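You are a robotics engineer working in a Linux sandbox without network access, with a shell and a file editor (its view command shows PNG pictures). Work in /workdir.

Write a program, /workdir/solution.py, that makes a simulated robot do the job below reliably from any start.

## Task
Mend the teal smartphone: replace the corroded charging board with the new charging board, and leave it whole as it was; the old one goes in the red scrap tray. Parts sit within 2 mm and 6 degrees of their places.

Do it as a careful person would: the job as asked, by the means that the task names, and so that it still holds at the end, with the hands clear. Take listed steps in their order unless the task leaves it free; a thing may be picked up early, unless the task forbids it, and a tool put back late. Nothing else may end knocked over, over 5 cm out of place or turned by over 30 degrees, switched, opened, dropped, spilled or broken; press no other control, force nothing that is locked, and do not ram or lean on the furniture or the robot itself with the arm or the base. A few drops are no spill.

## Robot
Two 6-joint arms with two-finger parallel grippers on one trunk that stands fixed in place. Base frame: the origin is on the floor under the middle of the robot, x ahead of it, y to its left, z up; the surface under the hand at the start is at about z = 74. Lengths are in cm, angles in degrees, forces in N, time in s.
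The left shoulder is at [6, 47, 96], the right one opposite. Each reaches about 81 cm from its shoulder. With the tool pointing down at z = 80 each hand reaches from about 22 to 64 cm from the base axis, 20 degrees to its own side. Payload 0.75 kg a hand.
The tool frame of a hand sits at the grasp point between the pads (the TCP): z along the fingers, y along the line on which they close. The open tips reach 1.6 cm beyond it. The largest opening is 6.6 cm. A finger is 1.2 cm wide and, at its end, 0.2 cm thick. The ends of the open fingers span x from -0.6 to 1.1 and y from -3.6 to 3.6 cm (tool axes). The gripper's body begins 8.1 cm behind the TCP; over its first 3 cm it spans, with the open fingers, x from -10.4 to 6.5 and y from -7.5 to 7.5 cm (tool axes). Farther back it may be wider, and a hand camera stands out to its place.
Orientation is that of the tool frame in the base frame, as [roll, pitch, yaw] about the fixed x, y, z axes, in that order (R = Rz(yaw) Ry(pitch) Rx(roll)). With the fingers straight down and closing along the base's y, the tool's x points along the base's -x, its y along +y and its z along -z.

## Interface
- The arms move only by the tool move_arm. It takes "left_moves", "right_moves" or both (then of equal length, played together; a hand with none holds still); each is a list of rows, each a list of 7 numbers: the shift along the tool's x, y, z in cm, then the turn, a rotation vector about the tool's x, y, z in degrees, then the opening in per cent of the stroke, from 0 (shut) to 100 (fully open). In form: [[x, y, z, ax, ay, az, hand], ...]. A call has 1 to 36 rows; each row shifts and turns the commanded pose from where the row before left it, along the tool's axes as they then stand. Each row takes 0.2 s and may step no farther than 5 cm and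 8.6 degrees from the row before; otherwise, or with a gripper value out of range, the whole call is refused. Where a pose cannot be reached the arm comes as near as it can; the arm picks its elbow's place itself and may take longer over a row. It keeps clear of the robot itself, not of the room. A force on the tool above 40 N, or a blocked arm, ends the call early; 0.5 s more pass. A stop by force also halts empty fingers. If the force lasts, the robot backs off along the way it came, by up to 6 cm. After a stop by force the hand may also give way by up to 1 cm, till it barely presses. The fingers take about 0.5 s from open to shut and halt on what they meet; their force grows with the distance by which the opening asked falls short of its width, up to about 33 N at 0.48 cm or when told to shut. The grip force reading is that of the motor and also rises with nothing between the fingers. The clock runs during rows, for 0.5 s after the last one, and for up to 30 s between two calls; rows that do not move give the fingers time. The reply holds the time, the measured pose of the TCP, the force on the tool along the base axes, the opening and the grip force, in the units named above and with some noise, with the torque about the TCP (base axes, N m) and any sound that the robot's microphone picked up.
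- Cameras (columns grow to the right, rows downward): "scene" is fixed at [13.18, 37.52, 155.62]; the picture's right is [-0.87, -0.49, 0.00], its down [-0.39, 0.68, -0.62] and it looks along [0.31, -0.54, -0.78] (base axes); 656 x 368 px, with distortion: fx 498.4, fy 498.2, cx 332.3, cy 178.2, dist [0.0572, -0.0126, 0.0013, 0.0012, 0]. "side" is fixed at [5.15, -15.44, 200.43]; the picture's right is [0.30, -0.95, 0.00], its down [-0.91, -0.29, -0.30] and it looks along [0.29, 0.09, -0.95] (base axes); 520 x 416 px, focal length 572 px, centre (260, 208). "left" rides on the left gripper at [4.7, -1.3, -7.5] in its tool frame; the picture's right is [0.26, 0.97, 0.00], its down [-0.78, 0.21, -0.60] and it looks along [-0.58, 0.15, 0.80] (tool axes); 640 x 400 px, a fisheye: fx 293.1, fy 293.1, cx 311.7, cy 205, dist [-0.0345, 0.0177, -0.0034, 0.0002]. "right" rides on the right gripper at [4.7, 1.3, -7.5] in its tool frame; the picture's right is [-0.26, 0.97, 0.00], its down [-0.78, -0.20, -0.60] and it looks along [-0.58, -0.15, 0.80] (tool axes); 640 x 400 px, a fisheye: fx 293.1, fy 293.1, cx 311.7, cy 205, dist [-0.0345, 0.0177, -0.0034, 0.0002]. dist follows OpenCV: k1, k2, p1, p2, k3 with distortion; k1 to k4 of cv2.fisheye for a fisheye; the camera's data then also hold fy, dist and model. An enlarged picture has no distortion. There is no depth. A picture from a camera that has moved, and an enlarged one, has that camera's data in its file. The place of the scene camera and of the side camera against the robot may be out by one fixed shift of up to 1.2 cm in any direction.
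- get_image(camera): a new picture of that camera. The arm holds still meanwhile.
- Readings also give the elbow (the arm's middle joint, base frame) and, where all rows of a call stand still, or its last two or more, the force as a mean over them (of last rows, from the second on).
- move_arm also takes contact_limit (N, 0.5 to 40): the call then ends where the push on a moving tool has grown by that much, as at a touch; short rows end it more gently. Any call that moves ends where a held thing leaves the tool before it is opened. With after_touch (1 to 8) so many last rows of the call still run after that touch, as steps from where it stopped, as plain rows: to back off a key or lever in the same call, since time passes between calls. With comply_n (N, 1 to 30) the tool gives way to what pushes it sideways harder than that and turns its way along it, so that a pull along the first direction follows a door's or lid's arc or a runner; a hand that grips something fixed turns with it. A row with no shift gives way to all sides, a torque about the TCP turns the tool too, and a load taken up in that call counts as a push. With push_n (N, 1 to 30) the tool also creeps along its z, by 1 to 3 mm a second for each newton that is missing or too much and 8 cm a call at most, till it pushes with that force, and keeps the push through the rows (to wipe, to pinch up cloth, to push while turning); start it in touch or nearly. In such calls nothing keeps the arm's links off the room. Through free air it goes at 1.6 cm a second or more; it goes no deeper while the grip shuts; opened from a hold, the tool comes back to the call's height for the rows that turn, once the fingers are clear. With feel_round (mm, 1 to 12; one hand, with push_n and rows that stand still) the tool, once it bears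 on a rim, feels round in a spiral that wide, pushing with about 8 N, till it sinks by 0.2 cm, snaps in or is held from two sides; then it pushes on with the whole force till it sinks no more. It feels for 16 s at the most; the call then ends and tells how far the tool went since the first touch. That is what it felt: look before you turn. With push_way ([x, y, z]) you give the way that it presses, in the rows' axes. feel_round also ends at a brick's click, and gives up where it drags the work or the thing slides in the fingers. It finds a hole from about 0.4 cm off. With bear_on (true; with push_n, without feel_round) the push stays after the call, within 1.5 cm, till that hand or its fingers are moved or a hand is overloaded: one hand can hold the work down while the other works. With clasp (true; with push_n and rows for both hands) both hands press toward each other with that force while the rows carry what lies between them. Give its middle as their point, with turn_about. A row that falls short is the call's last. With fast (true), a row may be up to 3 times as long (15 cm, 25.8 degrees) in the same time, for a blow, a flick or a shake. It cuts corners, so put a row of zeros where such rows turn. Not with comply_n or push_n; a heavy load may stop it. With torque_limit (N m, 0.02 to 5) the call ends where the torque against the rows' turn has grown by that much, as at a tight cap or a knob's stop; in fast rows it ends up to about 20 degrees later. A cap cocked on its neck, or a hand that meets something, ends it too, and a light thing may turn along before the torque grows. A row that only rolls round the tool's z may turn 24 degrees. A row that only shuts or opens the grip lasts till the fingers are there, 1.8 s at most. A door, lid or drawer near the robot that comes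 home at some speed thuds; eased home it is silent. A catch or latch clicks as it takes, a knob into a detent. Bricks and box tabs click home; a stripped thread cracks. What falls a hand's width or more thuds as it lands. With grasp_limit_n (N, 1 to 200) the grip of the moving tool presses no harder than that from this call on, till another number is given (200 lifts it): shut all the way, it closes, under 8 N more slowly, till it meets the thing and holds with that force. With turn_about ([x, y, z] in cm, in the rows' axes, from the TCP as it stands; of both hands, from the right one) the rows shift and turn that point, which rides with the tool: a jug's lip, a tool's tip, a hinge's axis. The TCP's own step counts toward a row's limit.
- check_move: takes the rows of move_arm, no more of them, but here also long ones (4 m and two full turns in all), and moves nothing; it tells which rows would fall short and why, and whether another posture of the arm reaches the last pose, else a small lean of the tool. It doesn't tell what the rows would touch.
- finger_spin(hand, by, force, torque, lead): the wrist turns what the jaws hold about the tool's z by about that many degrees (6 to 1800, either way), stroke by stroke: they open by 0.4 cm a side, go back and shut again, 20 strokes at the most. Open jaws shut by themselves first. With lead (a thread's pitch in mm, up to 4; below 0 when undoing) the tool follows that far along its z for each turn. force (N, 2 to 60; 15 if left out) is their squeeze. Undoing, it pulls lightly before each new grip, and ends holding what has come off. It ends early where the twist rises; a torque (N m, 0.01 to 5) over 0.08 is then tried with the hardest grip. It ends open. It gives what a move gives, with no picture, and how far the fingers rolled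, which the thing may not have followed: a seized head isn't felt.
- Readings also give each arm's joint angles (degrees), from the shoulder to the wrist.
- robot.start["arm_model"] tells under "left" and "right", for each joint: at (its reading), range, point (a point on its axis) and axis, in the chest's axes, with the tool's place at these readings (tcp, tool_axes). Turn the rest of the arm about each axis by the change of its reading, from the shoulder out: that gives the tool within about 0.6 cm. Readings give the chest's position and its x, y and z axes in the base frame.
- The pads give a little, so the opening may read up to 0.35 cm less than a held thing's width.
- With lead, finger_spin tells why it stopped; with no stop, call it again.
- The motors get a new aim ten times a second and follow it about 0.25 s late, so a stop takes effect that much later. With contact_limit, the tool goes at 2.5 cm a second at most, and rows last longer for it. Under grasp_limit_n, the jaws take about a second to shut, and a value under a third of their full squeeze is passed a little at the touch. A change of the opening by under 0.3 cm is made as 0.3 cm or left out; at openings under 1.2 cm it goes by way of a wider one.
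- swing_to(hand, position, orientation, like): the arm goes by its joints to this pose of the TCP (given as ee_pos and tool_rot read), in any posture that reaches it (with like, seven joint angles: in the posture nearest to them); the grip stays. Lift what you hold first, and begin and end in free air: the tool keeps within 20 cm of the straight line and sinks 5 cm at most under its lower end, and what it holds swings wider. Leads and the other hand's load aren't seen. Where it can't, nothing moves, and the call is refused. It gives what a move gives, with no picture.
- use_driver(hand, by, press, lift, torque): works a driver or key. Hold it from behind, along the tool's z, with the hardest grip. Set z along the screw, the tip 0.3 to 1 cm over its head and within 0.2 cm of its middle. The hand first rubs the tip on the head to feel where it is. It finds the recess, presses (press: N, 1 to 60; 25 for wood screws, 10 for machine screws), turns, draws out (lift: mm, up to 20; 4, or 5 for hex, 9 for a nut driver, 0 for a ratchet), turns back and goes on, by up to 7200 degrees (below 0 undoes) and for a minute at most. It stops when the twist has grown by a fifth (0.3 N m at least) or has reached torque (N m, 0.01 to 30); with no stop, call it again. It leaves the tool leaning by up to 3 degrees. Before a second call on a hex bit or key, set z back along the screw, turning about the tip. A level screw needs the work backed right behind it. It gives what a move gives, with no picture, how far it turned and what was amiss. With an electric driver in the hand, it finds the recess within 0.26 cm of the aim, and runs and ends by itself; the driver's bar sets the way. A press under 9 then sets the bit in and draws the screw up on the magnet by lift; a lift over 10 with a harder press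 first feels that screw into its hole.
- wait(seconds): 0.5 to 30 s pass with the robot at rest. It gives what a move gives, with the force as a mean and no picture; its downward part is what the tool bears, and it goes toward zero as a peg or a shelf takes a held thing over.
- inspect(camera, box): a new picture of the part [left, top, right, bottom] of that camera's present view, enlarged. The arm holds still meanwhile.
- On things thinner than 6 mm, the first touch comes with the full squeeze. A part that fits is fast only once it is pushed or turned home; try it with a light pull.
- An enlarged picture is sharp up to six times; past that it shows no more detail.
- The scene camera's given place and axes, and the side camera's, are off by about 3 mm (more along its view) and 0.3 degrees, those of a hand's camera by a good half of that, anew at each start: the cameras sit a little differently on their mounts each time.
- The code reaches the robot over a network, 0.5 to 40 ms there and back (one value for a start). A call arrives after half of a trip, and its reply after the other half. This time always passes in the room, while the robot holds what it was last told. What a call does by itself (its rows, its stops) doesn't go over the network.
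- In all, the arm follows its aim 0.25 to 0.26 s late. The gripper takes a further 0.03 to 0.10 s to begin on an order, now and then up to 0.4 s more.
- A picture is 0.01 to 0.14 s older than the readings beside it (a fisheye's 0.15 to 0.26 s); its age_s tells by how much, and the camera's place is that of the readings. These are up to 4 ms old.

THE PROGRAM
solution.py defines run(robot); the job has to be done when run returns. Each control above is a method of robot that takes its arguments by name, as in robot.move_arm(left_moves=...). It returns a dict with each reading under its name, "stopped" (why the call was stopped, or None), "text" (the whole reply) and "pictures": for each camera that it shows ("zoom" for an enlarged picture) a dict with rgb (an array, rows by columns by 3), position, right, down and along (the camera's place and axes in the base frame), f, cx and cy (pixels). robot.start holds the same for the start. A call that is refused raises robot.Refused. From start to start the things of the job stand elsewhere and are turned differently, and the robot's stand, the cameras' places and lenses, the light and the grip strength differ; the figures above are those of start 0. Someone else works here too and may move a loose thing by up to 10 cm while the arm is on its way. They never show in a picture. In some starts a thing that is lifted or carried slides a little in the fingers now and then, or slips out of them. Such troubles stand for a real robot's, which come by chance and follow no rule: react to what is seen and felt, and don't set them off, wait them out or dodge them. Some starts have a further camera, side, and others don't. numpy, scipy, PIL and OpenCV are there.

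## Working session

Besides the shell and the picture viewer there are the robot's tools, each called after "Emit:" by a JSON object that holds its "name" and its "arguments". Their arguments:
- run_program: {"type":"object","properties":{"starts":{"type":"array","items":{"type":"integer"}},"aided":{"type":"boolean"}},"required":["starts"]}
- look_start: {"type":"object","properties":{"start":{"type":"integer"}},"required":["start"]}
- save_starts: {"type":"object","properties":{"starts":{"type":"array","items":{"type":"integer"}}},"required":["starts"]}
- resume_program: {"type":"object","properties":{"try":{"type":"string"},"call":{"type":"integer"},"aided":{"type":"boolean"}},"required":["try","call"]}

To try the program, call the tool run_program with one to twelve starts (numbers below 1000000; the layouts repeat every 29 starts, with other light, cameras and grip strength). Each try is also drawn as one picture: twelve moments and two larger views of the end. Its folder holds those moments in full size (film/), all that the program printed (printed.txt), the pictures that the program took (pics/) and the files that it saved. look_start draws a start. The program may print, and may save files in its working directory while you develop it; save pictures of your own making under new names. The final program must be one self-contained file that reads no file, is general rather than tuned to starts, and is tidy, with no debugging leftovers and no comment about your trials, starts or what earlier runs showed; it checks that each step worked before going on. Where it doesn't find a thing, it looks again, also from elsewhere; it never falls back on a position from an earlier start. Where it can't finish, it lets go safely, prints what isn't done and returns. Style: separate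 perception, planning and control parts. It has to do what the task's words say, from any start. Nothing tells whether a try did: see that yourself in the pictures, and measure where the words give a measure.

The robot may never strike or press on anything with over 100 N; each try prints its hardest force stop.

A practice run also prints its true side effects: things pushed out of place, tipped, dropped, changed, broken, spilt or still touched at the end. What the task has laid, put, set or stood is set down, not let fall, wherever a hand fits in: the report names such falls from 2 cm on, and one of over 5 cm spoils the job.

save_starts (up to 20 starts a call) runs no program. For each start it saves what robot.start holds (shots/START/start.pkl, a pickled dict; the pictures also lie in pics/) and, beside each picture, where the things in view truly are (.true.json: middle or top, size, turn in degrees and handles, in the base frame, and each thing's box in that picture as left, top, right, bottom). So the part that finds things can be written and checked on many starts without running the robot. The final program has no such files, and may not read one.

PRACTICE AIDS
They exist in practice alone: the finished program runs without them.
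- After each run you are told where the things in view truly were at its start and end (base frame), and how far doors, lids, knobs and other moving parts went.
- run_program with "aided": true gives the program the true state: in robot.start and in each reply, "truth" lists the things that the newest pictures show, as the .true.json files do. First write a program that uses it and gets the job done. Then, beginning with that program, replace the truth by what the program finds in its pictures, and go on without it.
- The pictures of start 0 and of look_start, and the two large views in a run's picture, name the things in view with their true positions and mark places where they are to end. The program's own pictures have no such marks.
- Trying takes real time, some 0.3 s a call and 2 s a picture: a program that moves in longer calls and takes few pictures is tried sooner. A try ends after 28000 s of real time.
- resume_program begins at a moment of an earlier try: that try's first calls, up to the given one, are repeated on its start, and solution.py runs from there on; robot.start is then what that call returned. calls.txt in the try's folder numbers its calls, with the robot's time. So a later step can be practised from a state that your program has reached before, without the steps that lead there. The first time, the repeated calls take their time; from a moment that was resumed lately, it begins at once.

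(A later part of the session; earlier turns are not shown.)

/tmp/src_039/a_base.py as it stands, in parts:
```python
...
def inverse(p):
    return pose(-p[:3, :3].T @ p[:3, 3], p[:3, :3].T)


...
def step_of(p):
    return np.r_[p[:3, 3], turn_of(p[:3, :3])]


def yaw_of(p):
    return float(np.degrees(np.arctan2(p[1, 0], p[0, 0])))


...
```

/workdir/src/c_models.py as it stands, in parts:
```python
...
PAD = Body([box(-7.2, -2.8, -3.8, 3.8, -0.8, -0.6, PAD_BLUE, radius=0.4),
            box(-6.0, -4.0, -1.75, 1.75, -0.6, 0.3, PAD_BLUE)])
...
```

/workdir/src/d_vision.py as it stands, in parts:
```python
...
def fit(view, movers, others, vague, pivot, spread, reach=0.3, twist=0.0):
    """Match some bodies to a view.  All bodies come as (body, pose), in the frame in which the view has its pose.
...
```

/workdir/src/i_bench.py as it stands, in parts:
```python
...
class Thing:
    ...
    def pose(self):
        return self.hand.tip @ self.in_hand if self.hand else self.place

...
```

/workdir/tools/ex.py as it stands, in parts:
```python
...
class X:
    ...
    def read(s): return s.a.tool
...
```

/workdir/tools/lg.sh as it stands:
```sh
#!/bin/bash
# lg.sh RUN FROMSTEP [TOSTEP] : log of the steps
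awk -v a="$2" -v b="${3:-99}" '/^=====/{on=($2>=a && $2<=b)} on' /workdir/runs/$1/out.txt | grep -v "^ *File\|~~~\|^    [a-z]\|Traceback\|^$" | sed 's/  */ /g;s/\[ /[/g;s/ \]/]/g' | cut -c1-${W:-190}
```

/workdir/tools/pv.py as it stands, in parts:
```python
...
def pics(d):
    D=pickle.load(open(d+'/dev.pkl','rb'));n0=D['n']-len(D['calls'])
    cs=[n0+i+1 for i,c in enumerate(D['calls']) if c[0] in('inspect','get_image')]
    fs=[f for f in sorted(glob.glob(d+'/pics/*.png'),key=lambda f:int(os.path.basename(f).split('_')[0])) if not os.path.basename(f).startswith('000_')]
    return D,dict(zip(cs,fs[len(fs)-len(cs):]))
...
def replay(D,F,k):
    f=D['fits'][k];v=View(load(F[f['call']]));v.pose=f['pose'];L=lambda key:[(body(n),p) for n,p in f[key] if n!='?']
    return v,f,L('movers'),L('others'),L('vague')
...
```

```bash
cd /workdir; W=170 tools/lg.sh 041_start2006 8 8 | head -90; W=170 tools/lg.sh 041_start2001 8 8 | head -30
```

```text
===== 8 fit the new board call 265 real 607 cpu 28
270 resembles new board 0.45
274 fit#126 NEW_BOARD r0.3 0.50/179 [0.02 -0.02 -0.02] [-0. 0. 0.3] 0.0s
274 fit#127 NEW_BOARD r0.3 0.53/133 [0.11 -0.04 -0.07] [-0. 0.2 -0.4] 0.1s
274 resembles new board 0.48
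274 pick new board 0.68 [0.04 -0.07 -0.82] | r tip [-5.99 9.86 0.6] F [-10. -20. 4.] gap 2.16 off [0.1 0.2]
278 touch -0.35 | r tip [-6.04 9.9 -0.62] F [4. 10. 11.] gap 2.12 off [0.8 1.1]
282 fit#128 NEW_BOARD r0.3 0.19/178 [-0.02 -0.04 -0.] [0. 0. -0.5] 0.0s
282 fit#129 NEW_BOARD r0.3 0.24/168 [0.01 -0.06 -0.03] [0.2 0.3 -0.3] 0.1s
282 eased 0.32 [-0.06 0.09 0.08] | r tip [-5.92 10. -0.3] F [6. 12. -4.] gap 2.16 off [-1.8 1.]
283 grip 30 0 1.4 [-0.06 0.14 0.07] | r tip [-5.91 10.04 -0.29] F [10. 20. -4.] gap 0.0 off [-1.8 1.2]
284 TROUBLE the fingers did not close well on the new board
288 resembles new board 0.03
288 TROUBLE the new board is not where it was
295 search new board [-6. 0. 7.] yaw 180.0 0.66 [-2.33 13.65 -0.6] 0.76 [-1.11 18.41 -1.15] yaw 74.0
 T new -2.4,13.6,-0.6 y75 t13 z-1.4
302 resembles new board 0.54
308 resembles new board 0.65
308 pick new board 0.68 [0.07 0.27 -1.82] | l tip [0.33 12.57 0.88] F [10. -11. 21.] gap 2.69 off [2.3 1.3]
313 resembles new board 0.65
313 pick new board 0.68 [0.08 0.26 -1.85] | l tip [0.33 12.59 0.88] F [15. -15. 23.] gap 2.65 off [2.9 1.5]
317 touch 1.91 | l tip [0.36 12.57 0.9] F [-6. 4. 22.] gap 2.66 off [3. 1.3]
318 TROUBLE the fingers do not come down beside the new board
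322 resembles new board 0.75
328 resembles new board 0.76
328 pick new board 0.68 [-0.07 -0.3 -1.94] | l tip [0.22 12.57 0.88] F [-5. 3. 22.] gap 2.66 off [2.6 1.2]
333 resembles new board 0.76
333 pick new board 0.68 [-0.04 -0.26 -1.93] | l tip [0.2 12.62 0.88] F [-6. 6. 22.] gap 2.65 off [3. 1.7]
337 touch 2.02 | l tip [0.2 12.63 0.91] F [-13. 10. 19.] gap 2.62 off [3.1 1.2]
338 TROUBLE the fingers do not come down beside the new board
342 resembles new board 0.61
348 fit#175 NEW_BOARD r0.3 0.60/334 [-0. -0.02 -0.01] [-0. -0.1 0.1] 0.1s
348 fit#176 NEW_BOARD r0.3 0.60/334 [-0. -0.02 -0.01] [0. -0.3 0.1] 0.1s
348 resembles new board 0.69
348 pick new board 0.68 [-0.44 0.02 -2.14] | l tip [0.26 12.34 1.29] F [17. -11. 21.] gap 1.49 off [2.3 1.5]
353 fit#177 NEW_BOARD r0.3 0.61/335 [0.01 0. -0.] [-0. -0. -0.] 0.1s
353 fit#178 NEW_BOARD r0.3 0.61/335 [0.01 -0. 0.] [0. -0.3 -0.] 0.1s
353 resembles new board 0.7
353 pick new board 0.68 [-0.42 0. -2.12] | l tip [0.25 12.36 1.28] F [11. -8. 24.] gap 1.51 off [2.8 2.4]
356 !! ['stopped in row 3 (left hand): the force on the tool passed its limit at 40 N (the readings are from after the stop); the commanded pose is now the measured one']
356 TROUBLE the left arm stopped in row 3 (left hand): the force on the tool passed its limit at 40 N (the readings are from after the stop); the commanded pose is now th
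FAILED solution.py", line 1909, in take
<run_path>.Trouble: the left arm stopped in row 3 (left hand): the force on the tool passed its limit at 40 N (the readings are from after the stop); the commanded pose i
 T tray 5.3,13.8,-0.3 y1 t0 z-1.4 | old 6.7,15.8,-0.8 y-29 t0 z-1.0
===== 8 fit the new board call 228 real 561 cpu 36
231 resembles new board 0.85
235 resembles new board 0.85
235 pick new board 0.68 [-0.01 -0.03 -0.74] | r tip [-5.97 10.58 1.19] F [-4. -6. -1.] gap 2.63 off [-0.8 0.6]
239 touch -0.87 | r tip [-6.06 10.33 -0.47] F [4. 3. 12.] gap 2.66 off [1.2 0.7]
242 eased 1.04 [-0.04 -0.03 -0.12] | r tip [-5.92 10.55 0.57] F [6. 8. -8.] gap 2.63 off [-2.5 0.9]
243 grip -20 3 1.4 [0.08 0.02 -0.34] | r tip [-5.86 10.67 0.79] F [22. 26. -7.] gap 0.0 off [-2.2 0.6]
244 TROUBLE the fingers did not close well on the new board
250 calibrate 0.81 [-0.16 -0.06 0.17]
255 calibrate 0.78 [0. -0. -0.01]
261 calibrate 0.93 [0. 0. -0.]
266 resembles new board -0.03
266 TROUBLE the new board is not where it was
273 search new board [-9. 12. 7.] yaw 180.0 0.65 [-2.8 13.94 -1.08] 0.82 [1.9 13.75 -2.49] yaw -2.5
 T new -2.9,13.9,-0.9 y-2 t14 z-1.4
277 resembles new board 0.89
281 resembles new board 0.88
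281 pick new board 0.68 [-0.14 0.08 -0.76] | l tip [-2.96 12. 0.] F [-1. 1. 6.] gap 2.15 off [0.4 0.6]
284 resembles new board 0.88
284 pick new board 0.68 [-0.11 0.02 -0.58] | l tip [-2.94 12.05 -0.18] F [8. -8. 0.] gap 2.15 off [-0.5 0.5]
287 touch 0.0 | l tip [-3.06 12.15 -0.87] F [-10. 12. 11.] gap 2.15 off [1.5 0.4]
290 fit#186 NEW_BOARD r0.3 0.56/297 [0.08 0.02 0.] [0.1 -0.1 0.6] 0.0s
290 eased 0.07 [-0.18 -0.04 0.04] | l tip [-3.05 12.13 -0.8] F [4. -3. -4.] gap 2.15 off [-1.3 0.5]
291 grip -10 2 1.4 [-0.2 -0.01 0.01] | l tip [-3.06 12.1 -0.76] F [4. -2. -0.] gap 0.63 off [-1.3 0.4]
292 lift 0.45 [0.07 -0.1 0.65]
296 spot check new board 1403 0 0
300 set new board 0.06 | l tip [-16.16 8.16 -1.06] F [-7. 14. 11.] gap 0.63 off [1.4 -0.]
306 resembles new board 0.9
306 lies new board [-15.78 10.12 -1.11] 0.25 0.29
312 resembles new board 0.86
```

```bash
cd /workdir; python3 tools/pv.py 041_start2006 270 274 f127 282 f129 288; cp view/a.png view/b.png; python3 tools/pv.py 041_start2001 231 235 242 266; grep -n "survey new" runs/041_start2006/out.txt runs/041_start2001/out.txt; tail -32 runs/041_start2006/printed.txt | cut -c1-200
```

```text
runs/041_start2006/out.txt:4:11 survey new board 0.67 [-0.8  12.54 -0.56] yaw -0.2
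runs/041_start2001/out.txt:5:16 survey new board 0.69 [-0.8  12.56 -0.59] yaw -0.0
Trying again: the fingers did not close well on the new board.
Trying again: the new board is not where it was.
Trying again: the fingers do not come down beside the new board.
Trying again: the fingers do not come down beside the new board.
FAILED Trouble('the left arm stopped in row 3 (left hand): the force on the tool passed its limit at 40 N (the readings are from after the stop); the commanded pose is now the measured one')
```

View /workdir/view/b.png

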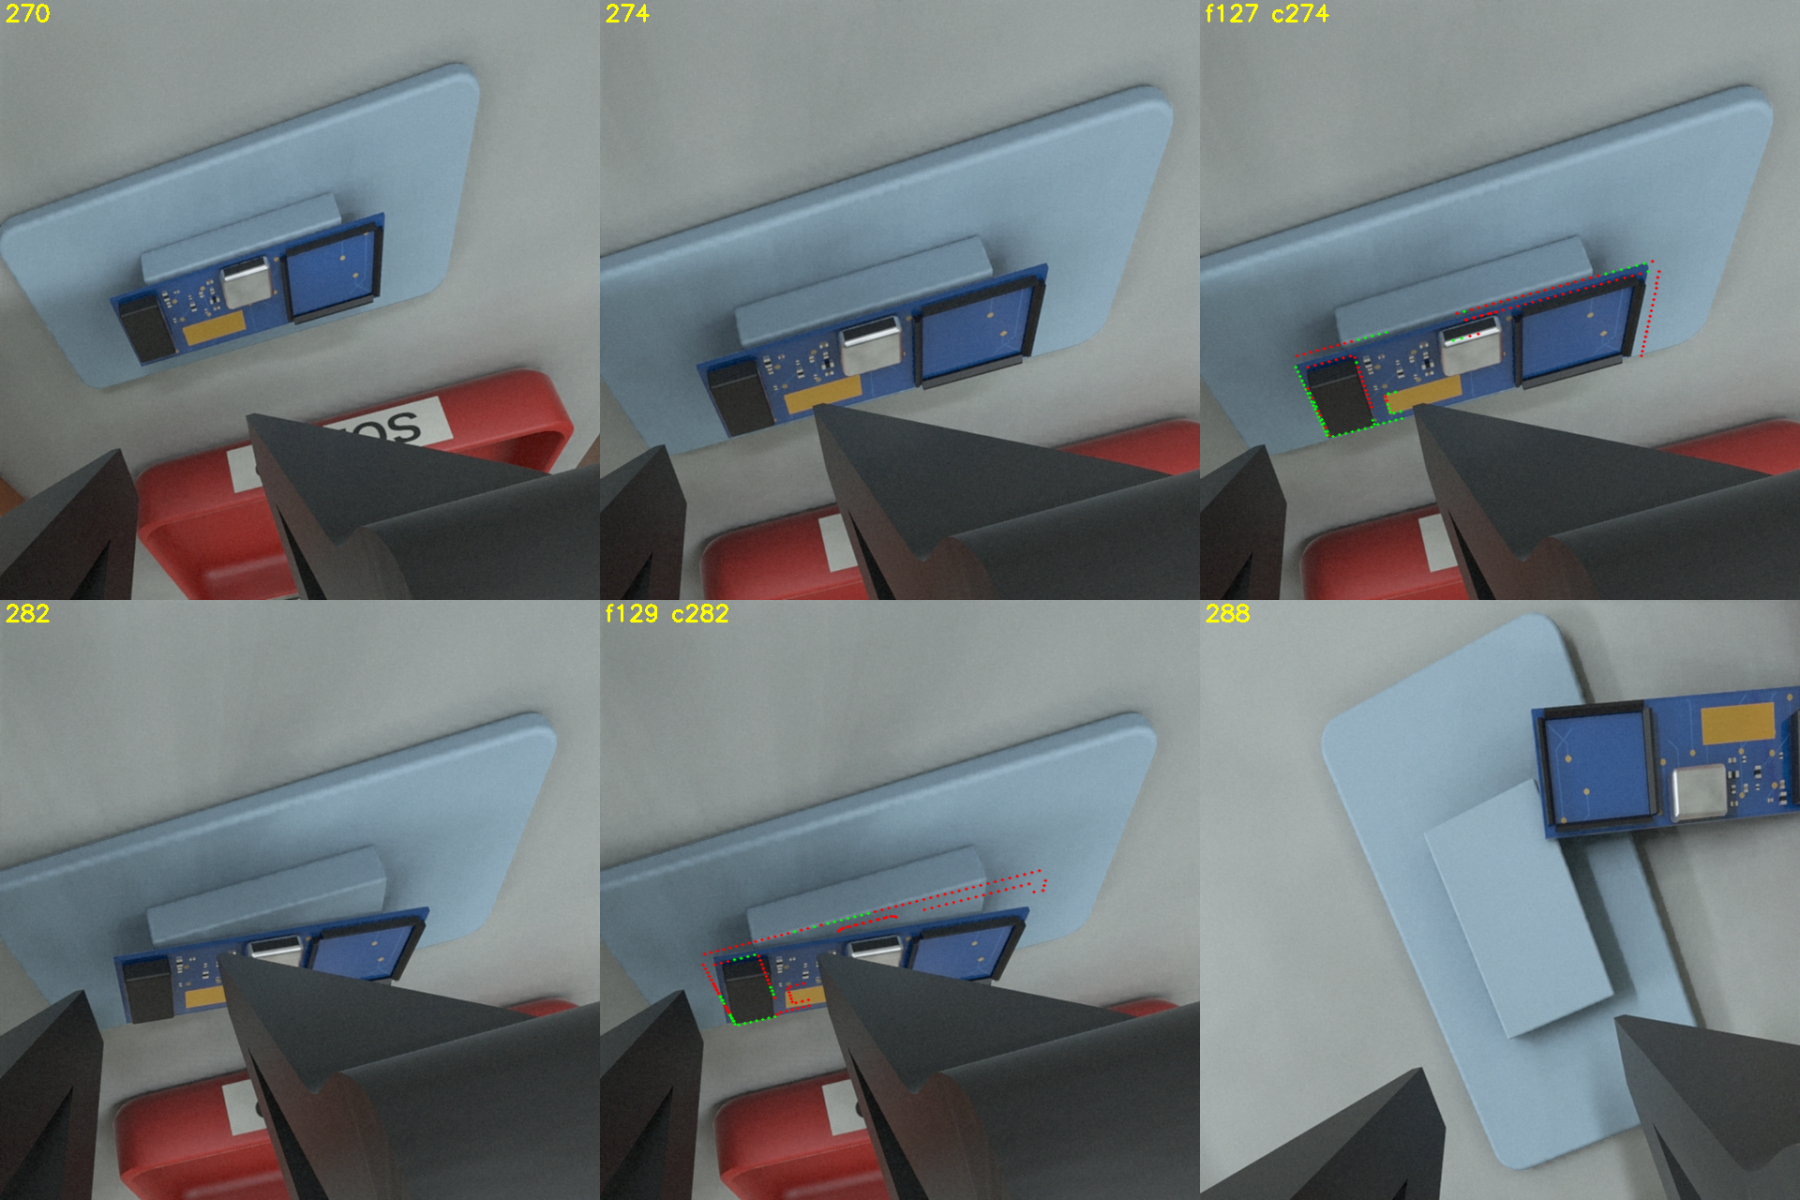

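View /workdir/view/a.png

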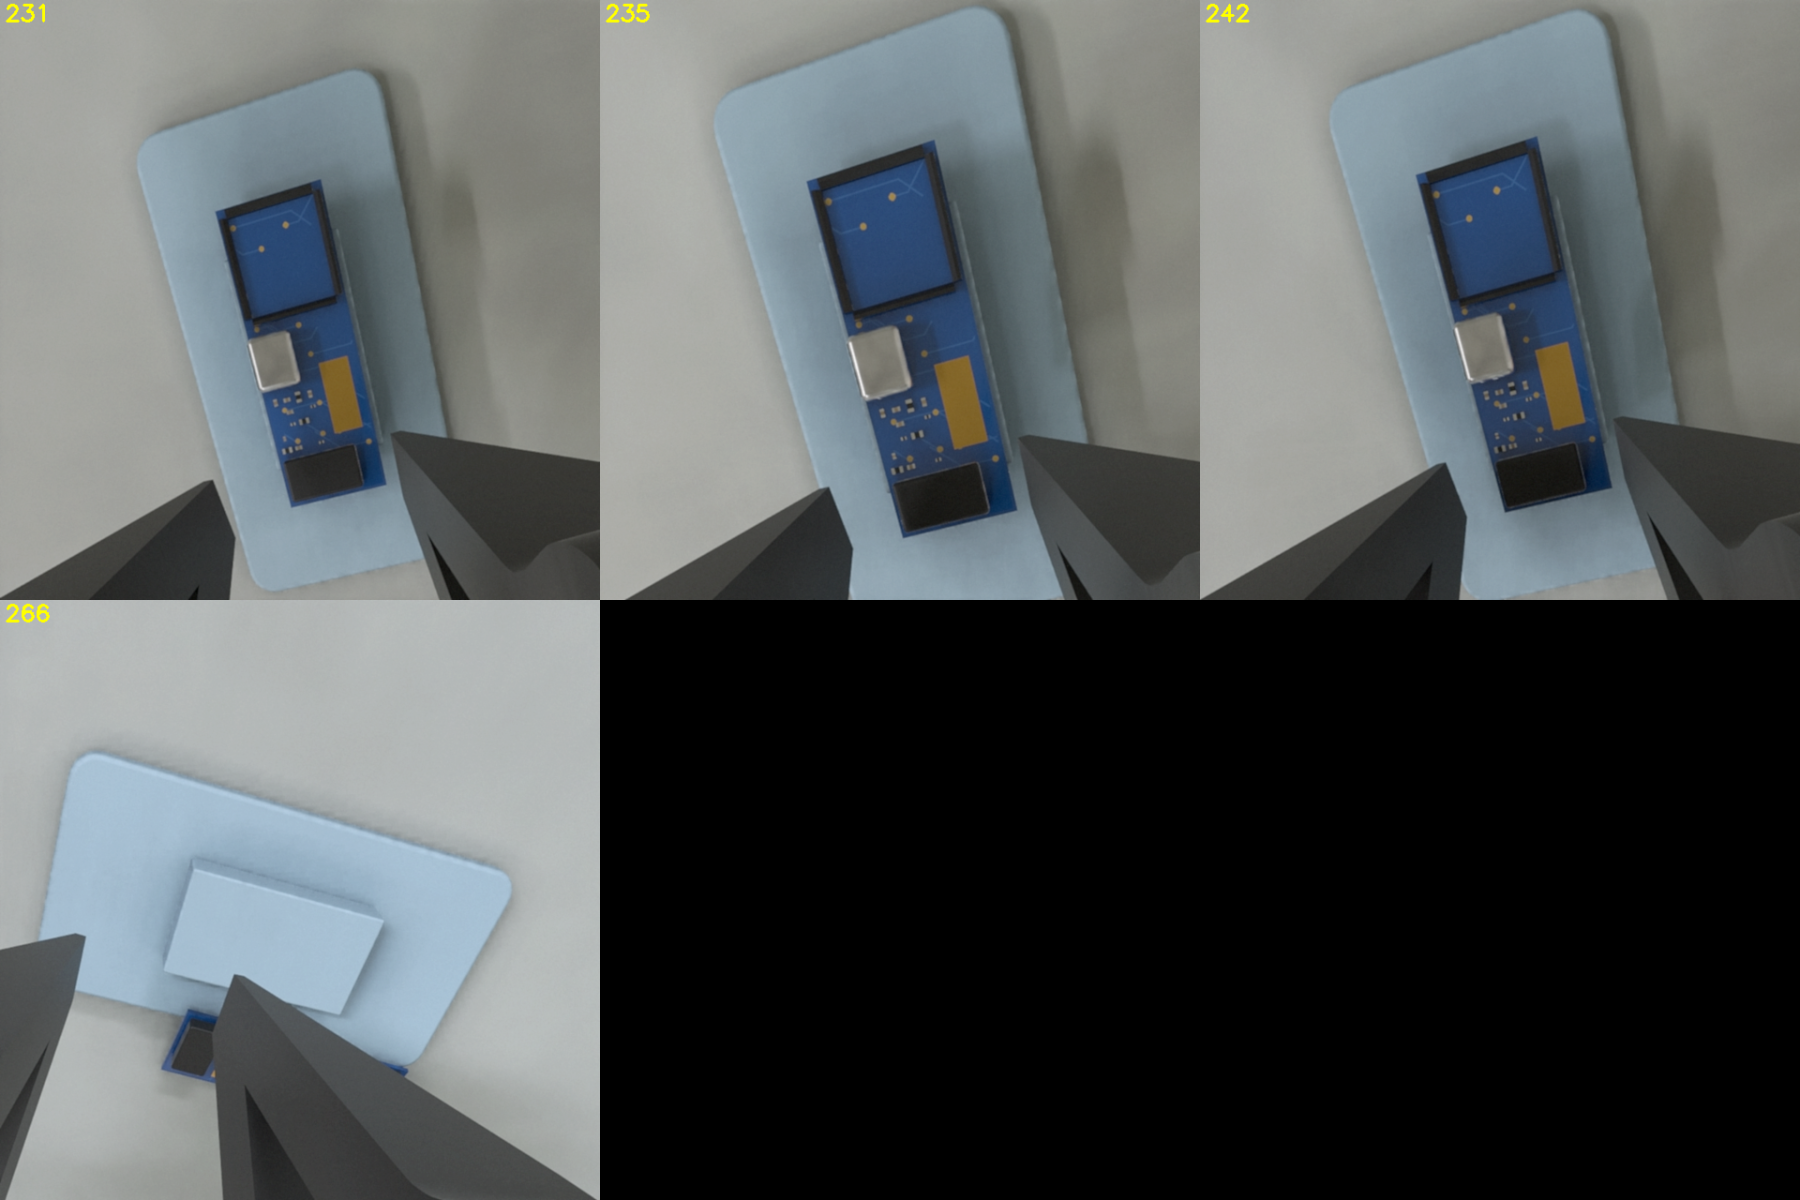

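```bash
cd /workdir; sed -n '/^def fit/,/^def likely_places/p' src/d_vision.py; cat tools/dv.py | head -30; sed -n '/def fit/,/return r/p' tools/dev.py
```

```text
def fit(view, movers, others, vague, pivot, spread, reach=0.3, twist=0.0):
    """Match some bodies to a view.  All bodies come as (body, pose), in the frame in which the view has its pose.

    The others and the vague ones hide what lies behind them, and no edge next to a vague one is used.
    The spread (three shifts, three turns) says how far the movers may be off, along and about the pivot's axes.
    """
    camera = inverse(view.pose)
    prior = frame = camera @ pivot
    still = [(body, camera @ place) for body, place in [*others, *vague]]
    unsure = len(movers) + len(others) + np.arange(len(vague))
    depth, stages = min(spread[2], reach), []
    while reach > 0.22:
        stages.append((reach, twist, depth))
        reach, twist, depth = reach / 4, twist / 4, depth / 2
    for reach, twist, depth in [*stages, (0.12, 0, 0), (0.04, 0, 0)]:
        scene = [(body, frame @ inverse(pivot) @ place) for body, place in movers] + still
        edges = Edges(view, scene, range(len(movers)), frame, 1.6 * reach + 0.05 * twist, vague=unsure)
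        if edges.count < 8:
            return Fit(np.eye(4))
        if reach > 0.22:
            frame = sweep(edges, frame, reach, twist, depth)
        widest = max(1.5, (0.15 if reach > 0.22 else 0.3) * reach * edges.scale)
        frame, support = polish(edges, frame, prior, spread, np.geomspace(widest, max(1.0, widest / 3), 5))
    return Fit(rigid(view.pose @ frame @ inverse(pivot)), support, edges.count)


def from_above(view, height, middle, radius, cell):
    """The tones of a square on a level plane, as a view shows them, and where it shows them."""
    line = np.arange(-int(radius / cell), int(radius / cell) + 1) * cell
    grid = np.stack([*np.meshgrid(middle[0] + line, middle[1] + line), np.full((len(line),) * 2, height)], -1)
    points = apply(inverse(view.pose), grid)
    pixels = view.project(points)
    seen = view.holds(pixels) & (points[..., 2] > 0.4 * np.linalg.norm(points, axis=-1))
    return tone(view.sample(pixels)), seen


def likely_places(view, body, lift, middle, radius, count=4, yaws=None, ground=BENCH_GREY, share=1.0):
import sys,glob,os,json,pickle
sys.path.insert(0,'/workdir/tools')
from util import load,last,mont
for f in sorted(glob.glob('/workdir/src/[a-y]_*.py')): exec(compile(open(f).read(),f,'exec'))
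np.set_printoptions(precision=3,suppress=True,linewidth=200)
def overlay(view,scene,targets,vague=(),gain=1.0,scale=1.0):
    im=(255*(view.rgb[...,::-1]/255.)**(1/gain)).astype(np.uint8).copy()
    if scale!=1: im=cv2.resize(im,None,fx=scale,fy=scale,interpolation=cv2.INTER_CUBIC)
    e=Edges(view,scene,targets,np.eye(4),0.05,limit=4000,vague=vague)
    if e.count:
        pl,s=e.nearest(np.zeros(e.count),1.0)
        for p,a,b in zip(e.pixels,pl,s):
            cv2.circle(im,tuple(int(round(x)) for x in ((p+0.5)*scale-0.5)*16),16,(0,255,0) if abs(a)<1.5 and b>0.3 else (0,0,255),-1,cv2.LINE_AA,4)
    return im
def top(view,frame,z,xr,yr,s=60,grid=1.0,gain=1.0):
    xs=np.arange(xr[0],xr[1],1/s);ys=np.arange(yr[1],yr[0],-1/s)
    X,Y=np.meshgrid(xs,ys);P=np.stack([X,Y,np.full_like(X,z)],-1)
    u=view.project(apply(frame,P)).astype(np.float32)
    im=cv2.remap(view.rgb,u[...,0],u[...,1],cv2.INTER_CUBIC)[...,::-1].copy()
    if gain!=1: im=(255*(im/255.)**(1/gain)).astype(np.uint8)
    if grid:
        o=im.copy()
        gx=np.arange(np.ceil(xr[0]/grid)*grid,xr[1],grid);gy=np.arange(np.ceil(yr[0]/grid)*grid,yr[1],grid)
        for x in gx: k=int(round((x-xr[0])*s)); cv2.line(o,(k,0),(k,im.shape[0]),(0,255,255),1)
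        for y in gy: k=int(round((yr[1]-y)*s)); cv2.line(o,(0,k),(im.shape[1],k),(0,255,255),1)
        im=cv2.addWeighted(im,0.75,o,0.25,0)
        for x in gx: cv2.putText(im,f'{x:.3g}' if abs(x)>1e-6 else '0',(int(round((x-xr[0])*s))+1,10),0,0.38,(0,255,255))
        for y in gy: cv2.putText(im,f'{y:.3g}' if abs(y)>1e-6 else '0',(0,int(round((yr[1]-y)*s))-2),0,0.38,(0,255,255))
    return im
def mount0(side):
def fit(view,movers,others,vague,pivot,spread,reach=0.3,twist=0.0):
    t=time.process_time();r=_fit(view,movers,others,vague,pivot,spread,reach,twist)
    m=_names(movers);d=step_of(inverse(pivot)@r.motion@pivot)
    DEV['fits'].append(dict(call=DEV['n'],pose=view.pose.copy(),movers=m,others=_names(others),vague=_names(vague),pivot=pivot.copy(),spread=spread,reach=reach,twist=twist,motion=r.motion,support=r.support,count=r.count))
    if reach<0.75 and twist!=6 and r.support<(0.5 if m[0][0] in('HOLDER','FRAME') else 0.62) and DEV['n']>4: P(DEV['n'],f'    fit#{len(DEV["fits"])-1}',m[0][0],f'r{reach:.1f} {r.support:.2f}/{r.count}',d[:3],d[3:].round(1),f'{time.process_time()-t:.1f}s')
    return r
```

```bash
cd /workdir; sed -n '/^def sweep/,/^class Fit/p' src/d_vision.py; cat > /tmp/t1.py <<'E'
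import sys;sys.argv=['x']
exec(open('/workdir/tools/pv.py').read())
D,F=pics('/workdir/runs/041_start2006')
for k,f in enumerate(D['fits']):
    if f['call'] in(270,274,282):
        v,f,mv,ot,vg=replay(D,F,k);piv=f['pivot'];print(k,f['call'],f['reach'],f['spread'],round(f['support'],2),f['count'],step_of(inverse(piv)@f['motion']@piv))
for k in(124,126,128):
    v,f,mv,ot,vg=replay(D,F,k);piv=f['pivot']
    for dz in(0.6,0.3,0,-0.3,-0.6,-0.9,-1.2):
        s=piv[:3,3]-v.pose[:3,3];M=pose(s*dz/s[2])
        r=fit(v,[(b,M@p) for b,p in mv],[o for o in ot if o[0] is not PAD],vg,M@piv,[1,1,.4,1.5,1.5,10],1.0,10)
        print(k,dz,round(r.support,2),r.count,(r.motion@M@piv)[:3,3],yaw_of(r.motion@M@piv))
E
python3 /tmp/t1.py
```

```text
def sweep(edges, frame, reach, twist, depth):
    """The best shift and turn in the frame's own plane, and shift along the line of sight, out of a grid."""
    cell = max(reach / 10, 1.0 / edges.scale)
    line = np.arange(-int(reach / cell), int(reach / cell) + 1) * cell
    grid = np.stack(np.meshgrid(line, line), -1).reshape(-1, 2)
    radius, distance = np.linalg.norm(edges.points[:, :2], axis=1).max(), np.linalg.norm(frame[:3, 3])
    turns = int(min(8, np.radians(twist) * radius / cell + 0.5))
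    layers = int(min(2, depth / distance * radius / cell + 0.5))
    rows = np.arange(min(edges.count, 300))
    strength = maximum_filter1d(edges.strength[rows], max(1, int(cell * edges.scale / edges.STRIDE)), axis=1)
    moved = grid @ edges.jacobian(frame)[1][rows, :2].T
    best, best_score = frame, -1.0
    for layer in np.arange(-layers, layers + 1) / max(layers, 1):
        for share in np.arange(-turns, turns + 1) / max(turns, 1):
            lifted = pose(frame[:3, 3] * layer * depth / distance) @ frame
            shifts = edges.shifts(lifted @ pose(yaw=share * twist))[rows] + moved
            index = np.clip((shifts / edges.STRIDE + edges.span + 0.5).astype(int), 0, 2 * edges.span)
            score = strength[rows, index].sum(1)
            score *= 1 - 0.08 * (grid ** 2).sum(1) / reach ** 2 - 0.04 * share ** 2 - 0.03 * layer ** 2
            if score.max() > best_score:
                best, best_score = lifted @ pose([*grid[score.argmax()], 0], yaw=share * twist), score.max()
    return best


def polish(edges, frame, prior, spread, windows):
    """Robust least squares on the edge distances, with the pose held to its prior by the given spread."""
    stiffness = np.diag(1.0 / np.asarray(spread, float) ** 2)
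    for window in windows:
        shifts, jacobian = edges.jacobian(frame)
        places, strength = edges.nearest(shifts, window)
        misses = places - shifts
        weights = strength * np.exp(-0.5 * (misses / window) ** 2) * (strength > 0.2) / (4.0 * window) ** 2
        normal = stiffness + jacobian.T @ (jacobian * weights[:, None])
        pull = jacobian.T @ (weights * misses) - stiffness @ step_of(inverse(prior) @ frame)
        frame = frame @ nudge(np.linalg.solve(normal, pull))
    return frame, float(np.mean((np.abs(misses) < max(1.5, 0.025 * edges.scale)) & (strength > 0.3)))


def fit(view, movers, others, vague, pivot, spread, reach=0.3, twist=0.0):
    """Match some bodies to a view.  All bodies come as (body, pose), in the frame in which the view has its pose.

    The others and the vague ones hide what lies behind them, and no edge next to a vague one is used.
    The spread (three shifts, three turns) says how far the movers may be off, along and about the pivot's axes.
    """
    camera = inverse(view.pose)
    prior = frame = camera @ pivot
    still = [(body, camera @ place) for body, place in [*others, *vague]]
    unsure = len(movers) + len(others) + np.arange(len(vague))
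    depth, stages = min(spread[2], reach), []
    while reach > 0.22:
        stages.append((reach, twist, depth))
        reach, twist, depth = reach / 4, twist / 4, depth / 2
    for reach, twist, depth in [*stages, (0.12, 0, 0), (0.04, 0, 0)]:
        scene = [(body, frame @ inverse(pivot) @ place) for body, place in movers] + still
        edges = Edges(view, scene, range(len(movers)), frame, 1.6 * reach + 0.05 * twist, vague=unsure)
        if edges.count < 8:
            return Fit(np.eye(4))
        if reach > 0.22:
            frame = sweep(edges, frame, reach, twist, depth)
        widest = max(1.5, (0.15 if reach > 0.22 else 0.3) * reach * edges.scale)
        frame, support = polish(edges, frame, prior, spread, np.geomspace(widest, max(1.0, widest / 3), 5))
    return Fit(rigid(view.pose @ frame @ inverse(pivot)), support, edges.count)


def from_above(view, height, middle, radius, cell):
    """The tones of a square on a level plane, as a view shows them, and where it shows them."""
    line = np.arange(-int(radius / cell), int(radius / cell) + 1) * cell
    grid = np.stack([*np.meshgrid(middle[0] + line, middle[1] + line), np.full((len(line),) * 2, height)], -1)
    points = apply(inverse(view.pose), grid)
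    pixels = view.project(points)
    seen = view.holds(pixels) & (points[..., 2] > 0.4 * np.linalg.norm(points, axis=-1))
    return tone(view.sample(pixels)), seen


def likely_places(view, body, lift, middle, radius, count=4, yaws=None, ground=BENCH_GREY, share=1.0):
    """Level poses, the likeliest first, at which a body raised by lift looks like a patch of the view."""
    size = body.high[:2] - body.low[:2]
    cell = max(0.1, np.sqrt(size.prod()) / 28)
    x, y = (np.arange(-n, n + 1) * cell for n in (size / 2 / cell + 3).astype(int))
    rays = np.stack([*np.meshgrid(x, y), np.full((len(y), len(x)), -500.0)], -1).reshape(-1, 3)
    rays /= np.linalg.norm(rays, axis=1, keepdims=True)
    colours = cast([(body, pose(-body.middle - [0, 0, 500]))], rays, ground)[1].reshape(len(y), len(x), 3)
    pattern = cv2.GaussianBlur(tone(colours).astype(np.float32), (0, 0), 0.8)
    pattern = unshaded(pattern - pattern.mean((0, 1)), share)
    height = 0.75 * body.high[2] + 0.25 * body.low[2] + lift
    tones, seen = from_above(view, height, middle, 1.42 * radius + size.max() / 2, cell)
    if not seen.any():
        return []
    tones[~seen] = np.median(tones[seen], 0)
    tones = cv2.GaussianBlur(unshaded(tones, share), (0, 0), 0.6)
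    centre, found = (len(tones) - 1) / 2, []
    step = 10 if size.max() < 6 else 6
    for yaw in np.arange(0, 360, step) if yaws is None else yaws:
        turned = cv2.warpAffine(tones, cv2.getRotationMatrix2D((centre, centre), float(yaw), 1), tones.shape[:2],
                                borderMode=cv2.BORDER_REPLICATE)
        spread = (cv2.blur(turned ** 2, (len(x), len(y))) - cv2.blur(turned, (len(x), len(y))) ** 2).sum(2)
        match = sum(cv2.filter2D(turned[..., k], -1, pattern[..., k]) for k in range(3)) / (len(x) * len(y))
        score = 2 * match / (spread + pattern.var((0, 1)).sum())
        for row, column in np.argwhere((score == cv2.dilate(score, np.ones((9, 9)))) & (score > 0.2)):
            offset = turn([0, 0, yaw])[:2, :2] @ (np.array([column, row]) - centre) * cell
            if np.abs(offset).max() < radius:
                found.append((score[row, column], middle[:2] + offset, yaw))
    places = []
    for _, spot, yaw in sorted(found, key=lambda entry: -entry[0]):
        if len(places) < count and all(np.linalg.norm(spot - other) > 0.4 * size.min() or abs(wrap(yaw - turned)) > 50
                                       for other, turned in places):
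            places.append((spot, yaw))
    return [pose([*spot, lift], yaw=yaw) @ pose([*-body.middle[:2], 0]) for spot, yaw in places]


def likeness(view, body, place, others=(), vague=()):
    """How well the colours on and round a body agree with a view, beyond what the other bodies explain; 1 at most."""
    margin = max(0.3, 0.2 * (body.high - body.low)[:2].min())
    x, y = (np.linspace(body.low[k] - margin, body.high[k] + margin, 70) for k in (0, 1))
    camera = inverse(view.pose)
    grid = np.stack([*np.meshgrid(x, y), np.full((70, 70), body.high[2])], -1).reshape(-1, 3)
    pixels = view.project(apply(camera @ place, grid))
    scene, rays = [(b, camera @ p) for b, p in [(body, place), *others, *vague]], view.rays(pixels)
    _, colours, which = cast(scene, rays)
    seen = view.holds(pixels) & (which <= len(others))
    if (seen & (which == 0)).sum() < 400:
        return 0.0
    shown, drawn, bare = tone(view.sample(pixels))[seen], tone(colours[seen]), tone(cast(scene[1:], rays[seen])[1])

    def agreement(tones, share):
        a, b = unshaded(tones - tones.mean(0), share), unshaded(shown - shown.mean(0), share)
        return max(float(2 * (a * b).sum() / ((a ** 2).sum() + (b ** 2).sum())), 0.0)

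    return max((agreement(drawn, share) - agreement(bare, share)) / (1 - 0.7 * agreement(bare, share))
               for share in (0.5, 0.15))


def half_turned(body, place):
    return place @ pose(body.middle, yaw=180) @ pose(-body.middle)


def bare_bench(view, middle, radius, cell):
    """Which cells of a square about the holder this view shows as empty bench top."""
    tones, seen = from_above(view, BENCH, middle, radius, cell)
    tones = cv2.GaussianBlur(tones, (0, 0), 1.0)
    steep = np.sqrt(sum((np.gradient(tones, cell, axis=k) ** 2).sum(2) for k in (0, 1)))
    colourless = np.ptp(tones - np.median(tones[seen], 0), axis=2) < 0.25 if seen.any() else seen
    count, labels = cv2.connectedComponents((seen & colourless & (steep < 0.12)).astype(np.uint8), connectivity=4)
    line = (np.arange(len(tones)) - len(tones) // 2) * cell
    outside = np.maximum(np.abs(line + middle[0])[None] - HOLDER.high[0],
                         np.abs(line + middle[1])[:, None] - HOLDER.high[1])
    ring = (outside > 0) & (outside < 6) & (labels > 0)
    free = np.zeros(seen.shape, bool)
    if ring.sum() * cell ** 2 > 10:
        brightness = tones[ring].sum(1)
        usual = np.median(tones[ring][brightness >= np.median(brightness)], 0)
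        for label in np.flatnonzero(np.bincount(labels.ravel())[1:] * cell ** 2 > 15) + 1:
            difference = np.median(tones[labels == label], 0) - usual
            if np.ptp(difference) < 0.08 and abs(difference.mean()) < 0.3:
                free |= labels == label
    return free


def marks_on_bench(view, scene, middle, radius, cell=0.1):
    """The points of a square of the bench top that a view shows past the scene, and which of them look unlike it."""
    tones, seen = from_above(view, BENCH, middle, radius, cell)
    line = (np.arange(len(tones)) - len(tones) // 2) * cell
    points = np.stack([*np.meshgrid(middle[0] + line, middle[1] + line), np.full(seen.shape, BENCH)], -1)
    seen &= cv2.erode(in_sight(view.pose, scene, points.reshape(-1, 3)).reshape(seen.shape).astype(np.uint8),
                      np.ones((13, 13))) > 0
    if seen.sum() < 100:
        return np.zeros((0, 3)), np.zeros(0, bool)
    difference = tones[seen] - np.percentile(tones[seen], 60, axis=0)
    steep = np.hypot(*np.gradient(cv2.GaussianBlur(tones.mean(2), (0, 0), 1.0), cell))[seen]
    return points[seen], (np.ptp(difference, axis=1) > 0.2) | (steep > 1.7)


def in_sight(camera, scene, points):
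    """Which points no body of the scene hides from a camera at this pose."""
    rays = points - camera[:3, 3]
    distance = np.linalg.norm(rays, axis=1)
    depth = cast([(body, pose(-camera[:3, 3]) @ place) for body, place in scene], rays / distance[:, None])[0]
    return depth > distance - 0.01


def meeting_point(sights):
    """The point nearest to some lines of sight, each given by a camera's position and a point seen from there."""
    ways = [(point - origin) / np.linalg.norm(point - origin) for origin, point in sights]
    across = [np.eye(3) - np.outer(way, way) for way in ways]
    return np.linalg.solve(sum(across), sum(matrix @ point for matrix, (_, point) in zip(across, sights)))


def find_holder(pictures):
    """The holder's pose in the base frame, and the fixed cameras' views in the holder's frame."""
    body, found = PHONE_IN_HOLDER, []
    for name, picture in pictures.items():
        view, fixed, best = View(picture), name not in ("left", "right"), (0.0, None)
        slack = 0.5 if fixed else 3.0
        for place in likely_places(view, body, 75.4, np.array([42.0, 0.0]), 30, count=2):
            result = fit(view, [(body, place)], [], [], place, [1.5, 1.5, 0.6 * slack, slack, slack, 5], 2.0, 5)
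            for option in (result.motion @ place, half_turned(body, result.motion @ place)):
                score = likeness(view, body, option) * result.support
                if score > best[0]:
                    best = score, option
        if best[0] > 0.15:
            found.append((best[0] + 0.5 * fixed, best[1], view if fixed else None))
    if not found:
        raise Trouble("the phone in its holder is not to be seen")
    holder = max(found, key=lambda entry: entry[0])[1]
    views = []
    for _, place, view in found:
        if view and np.linalg.norm((place - holder)[:3, 3]) < 3:
            view.pose = inverse(pose(place[:3, 3], yaw=yaw_of(holder))) @ view.pose
            views.append(view)
    return pose(holder[:3, 3], yaw=yaw_of(holder)), views


124 270 1.0 [1.0, 1.0, 0.4, 1.5, 1.5, 10.0] 0.56 202 [-0.207 -0.568 -0.36   0.336  0.269  0.79 ]
125 270 1.0 [1.0, 1.0, 0.4, 3.0, 3.0, 10.0] 0.54 208 [-0.234 -0.564 -0.33   0.784  0.427  1.137]
126 274 0.3 [0.3, 0.3, 0.12, 0.44999999999999996, 0.44999999999999996, 3.0] 0.5 179 [ 0.023 -0.022 -0.019 -0.041  0.005  0.277]
127 274 0.3 [0.3, 0.3, 0.3, 3.0, 3.0, 3.0] 0.53 133 [ 0.106 -0.04  -0.067 -0.044  0.166 -0.365]
128 282 0.3 [0.3, 0.3, 0.01, 0.5, 0.5, 3.0] 0.19 178 [-0.021 -0.044 -0.     0.013  0.009 -0.516]
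129 282 0.3 [0.3, 0.3, 0.3, 3.0, 3.0, 3.0] 0.24 168 [ 0.014 -0.064 -0.026  0.154  0.323 -0.257]
130 282 0.8 [0.8, 0.8, 0.01, 0.5, 0.5, 8.0] 0.75 93 [ 0.286 -0.049 -0.     0.017 -0.005 -9.354]
124 0.6 0.29 375 [-6.409 11.71   0.025] -0.8861042613670685
124 0.3 0.84 376 [-5.777 11.928 -0.669] 0.6348070518891261
124 0 0.82 376 [-5.772 11.928 -0.674] 0.615373133789147
124 -0.3 0.81 376 [-5.767 11.929 -0.678] 0.6134783657757007
124 -0.6 0.8 376 [-5.762 11.929 -0.683] 0.6065205501733713
124 -0.9 0.8 376 [-5.758 11.93  -0.687] 0.6112843211416317
124 -1.2 0.8 376 [-5.754 11.931 -0.692] 0.5975674658383517
126 0.6 0.5 341 [-6.074 11.754 -0.342] 1.3926739533500472
126 0.3 0.78 334 [-5.702 11.916 -0.661] 0.4167831006723135
126 0 0.78 335 [-5.7   11.916 -0.664] 0.42451220970272
126 -0.3 0.78 335 [-5.697 11.916 -0.666] 0.43672130155501243
126 -0.6 0.79 335 [-5.693 11.917 -0.669] 0.46361530069675005
126 -0.9 0.78 335 [-5.69  11.917 -0.672] 0.48495069458171153
126 -1.2 0.79 335 [-5.686 11.917 -0.675] 0.5157235651258126
128 0.6 0.29 245 [-6.281 12.044  0.007] -9.412548440377096
128 0.3 0.48 240 [-5.676 11.915 -0.435] -8.374441443950019
128 0 0.7 240 [-5.296 11.841 -0.721] -8.509744330124182
128 -0.3 0.71 245 [-5.291 11.841 -0.725] -8.387587562822127
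128 -0.6 0.7 244 [-5.283 11.841 -0.73 ] -8.321517127873387
128 -0.9 0.49 257 [-4.694 11.967 -1.132] -4.6546177302644445
128 -1.2 0.45 257 [-4.543 11.999 -1.24 ] -3.8241613850228124
```

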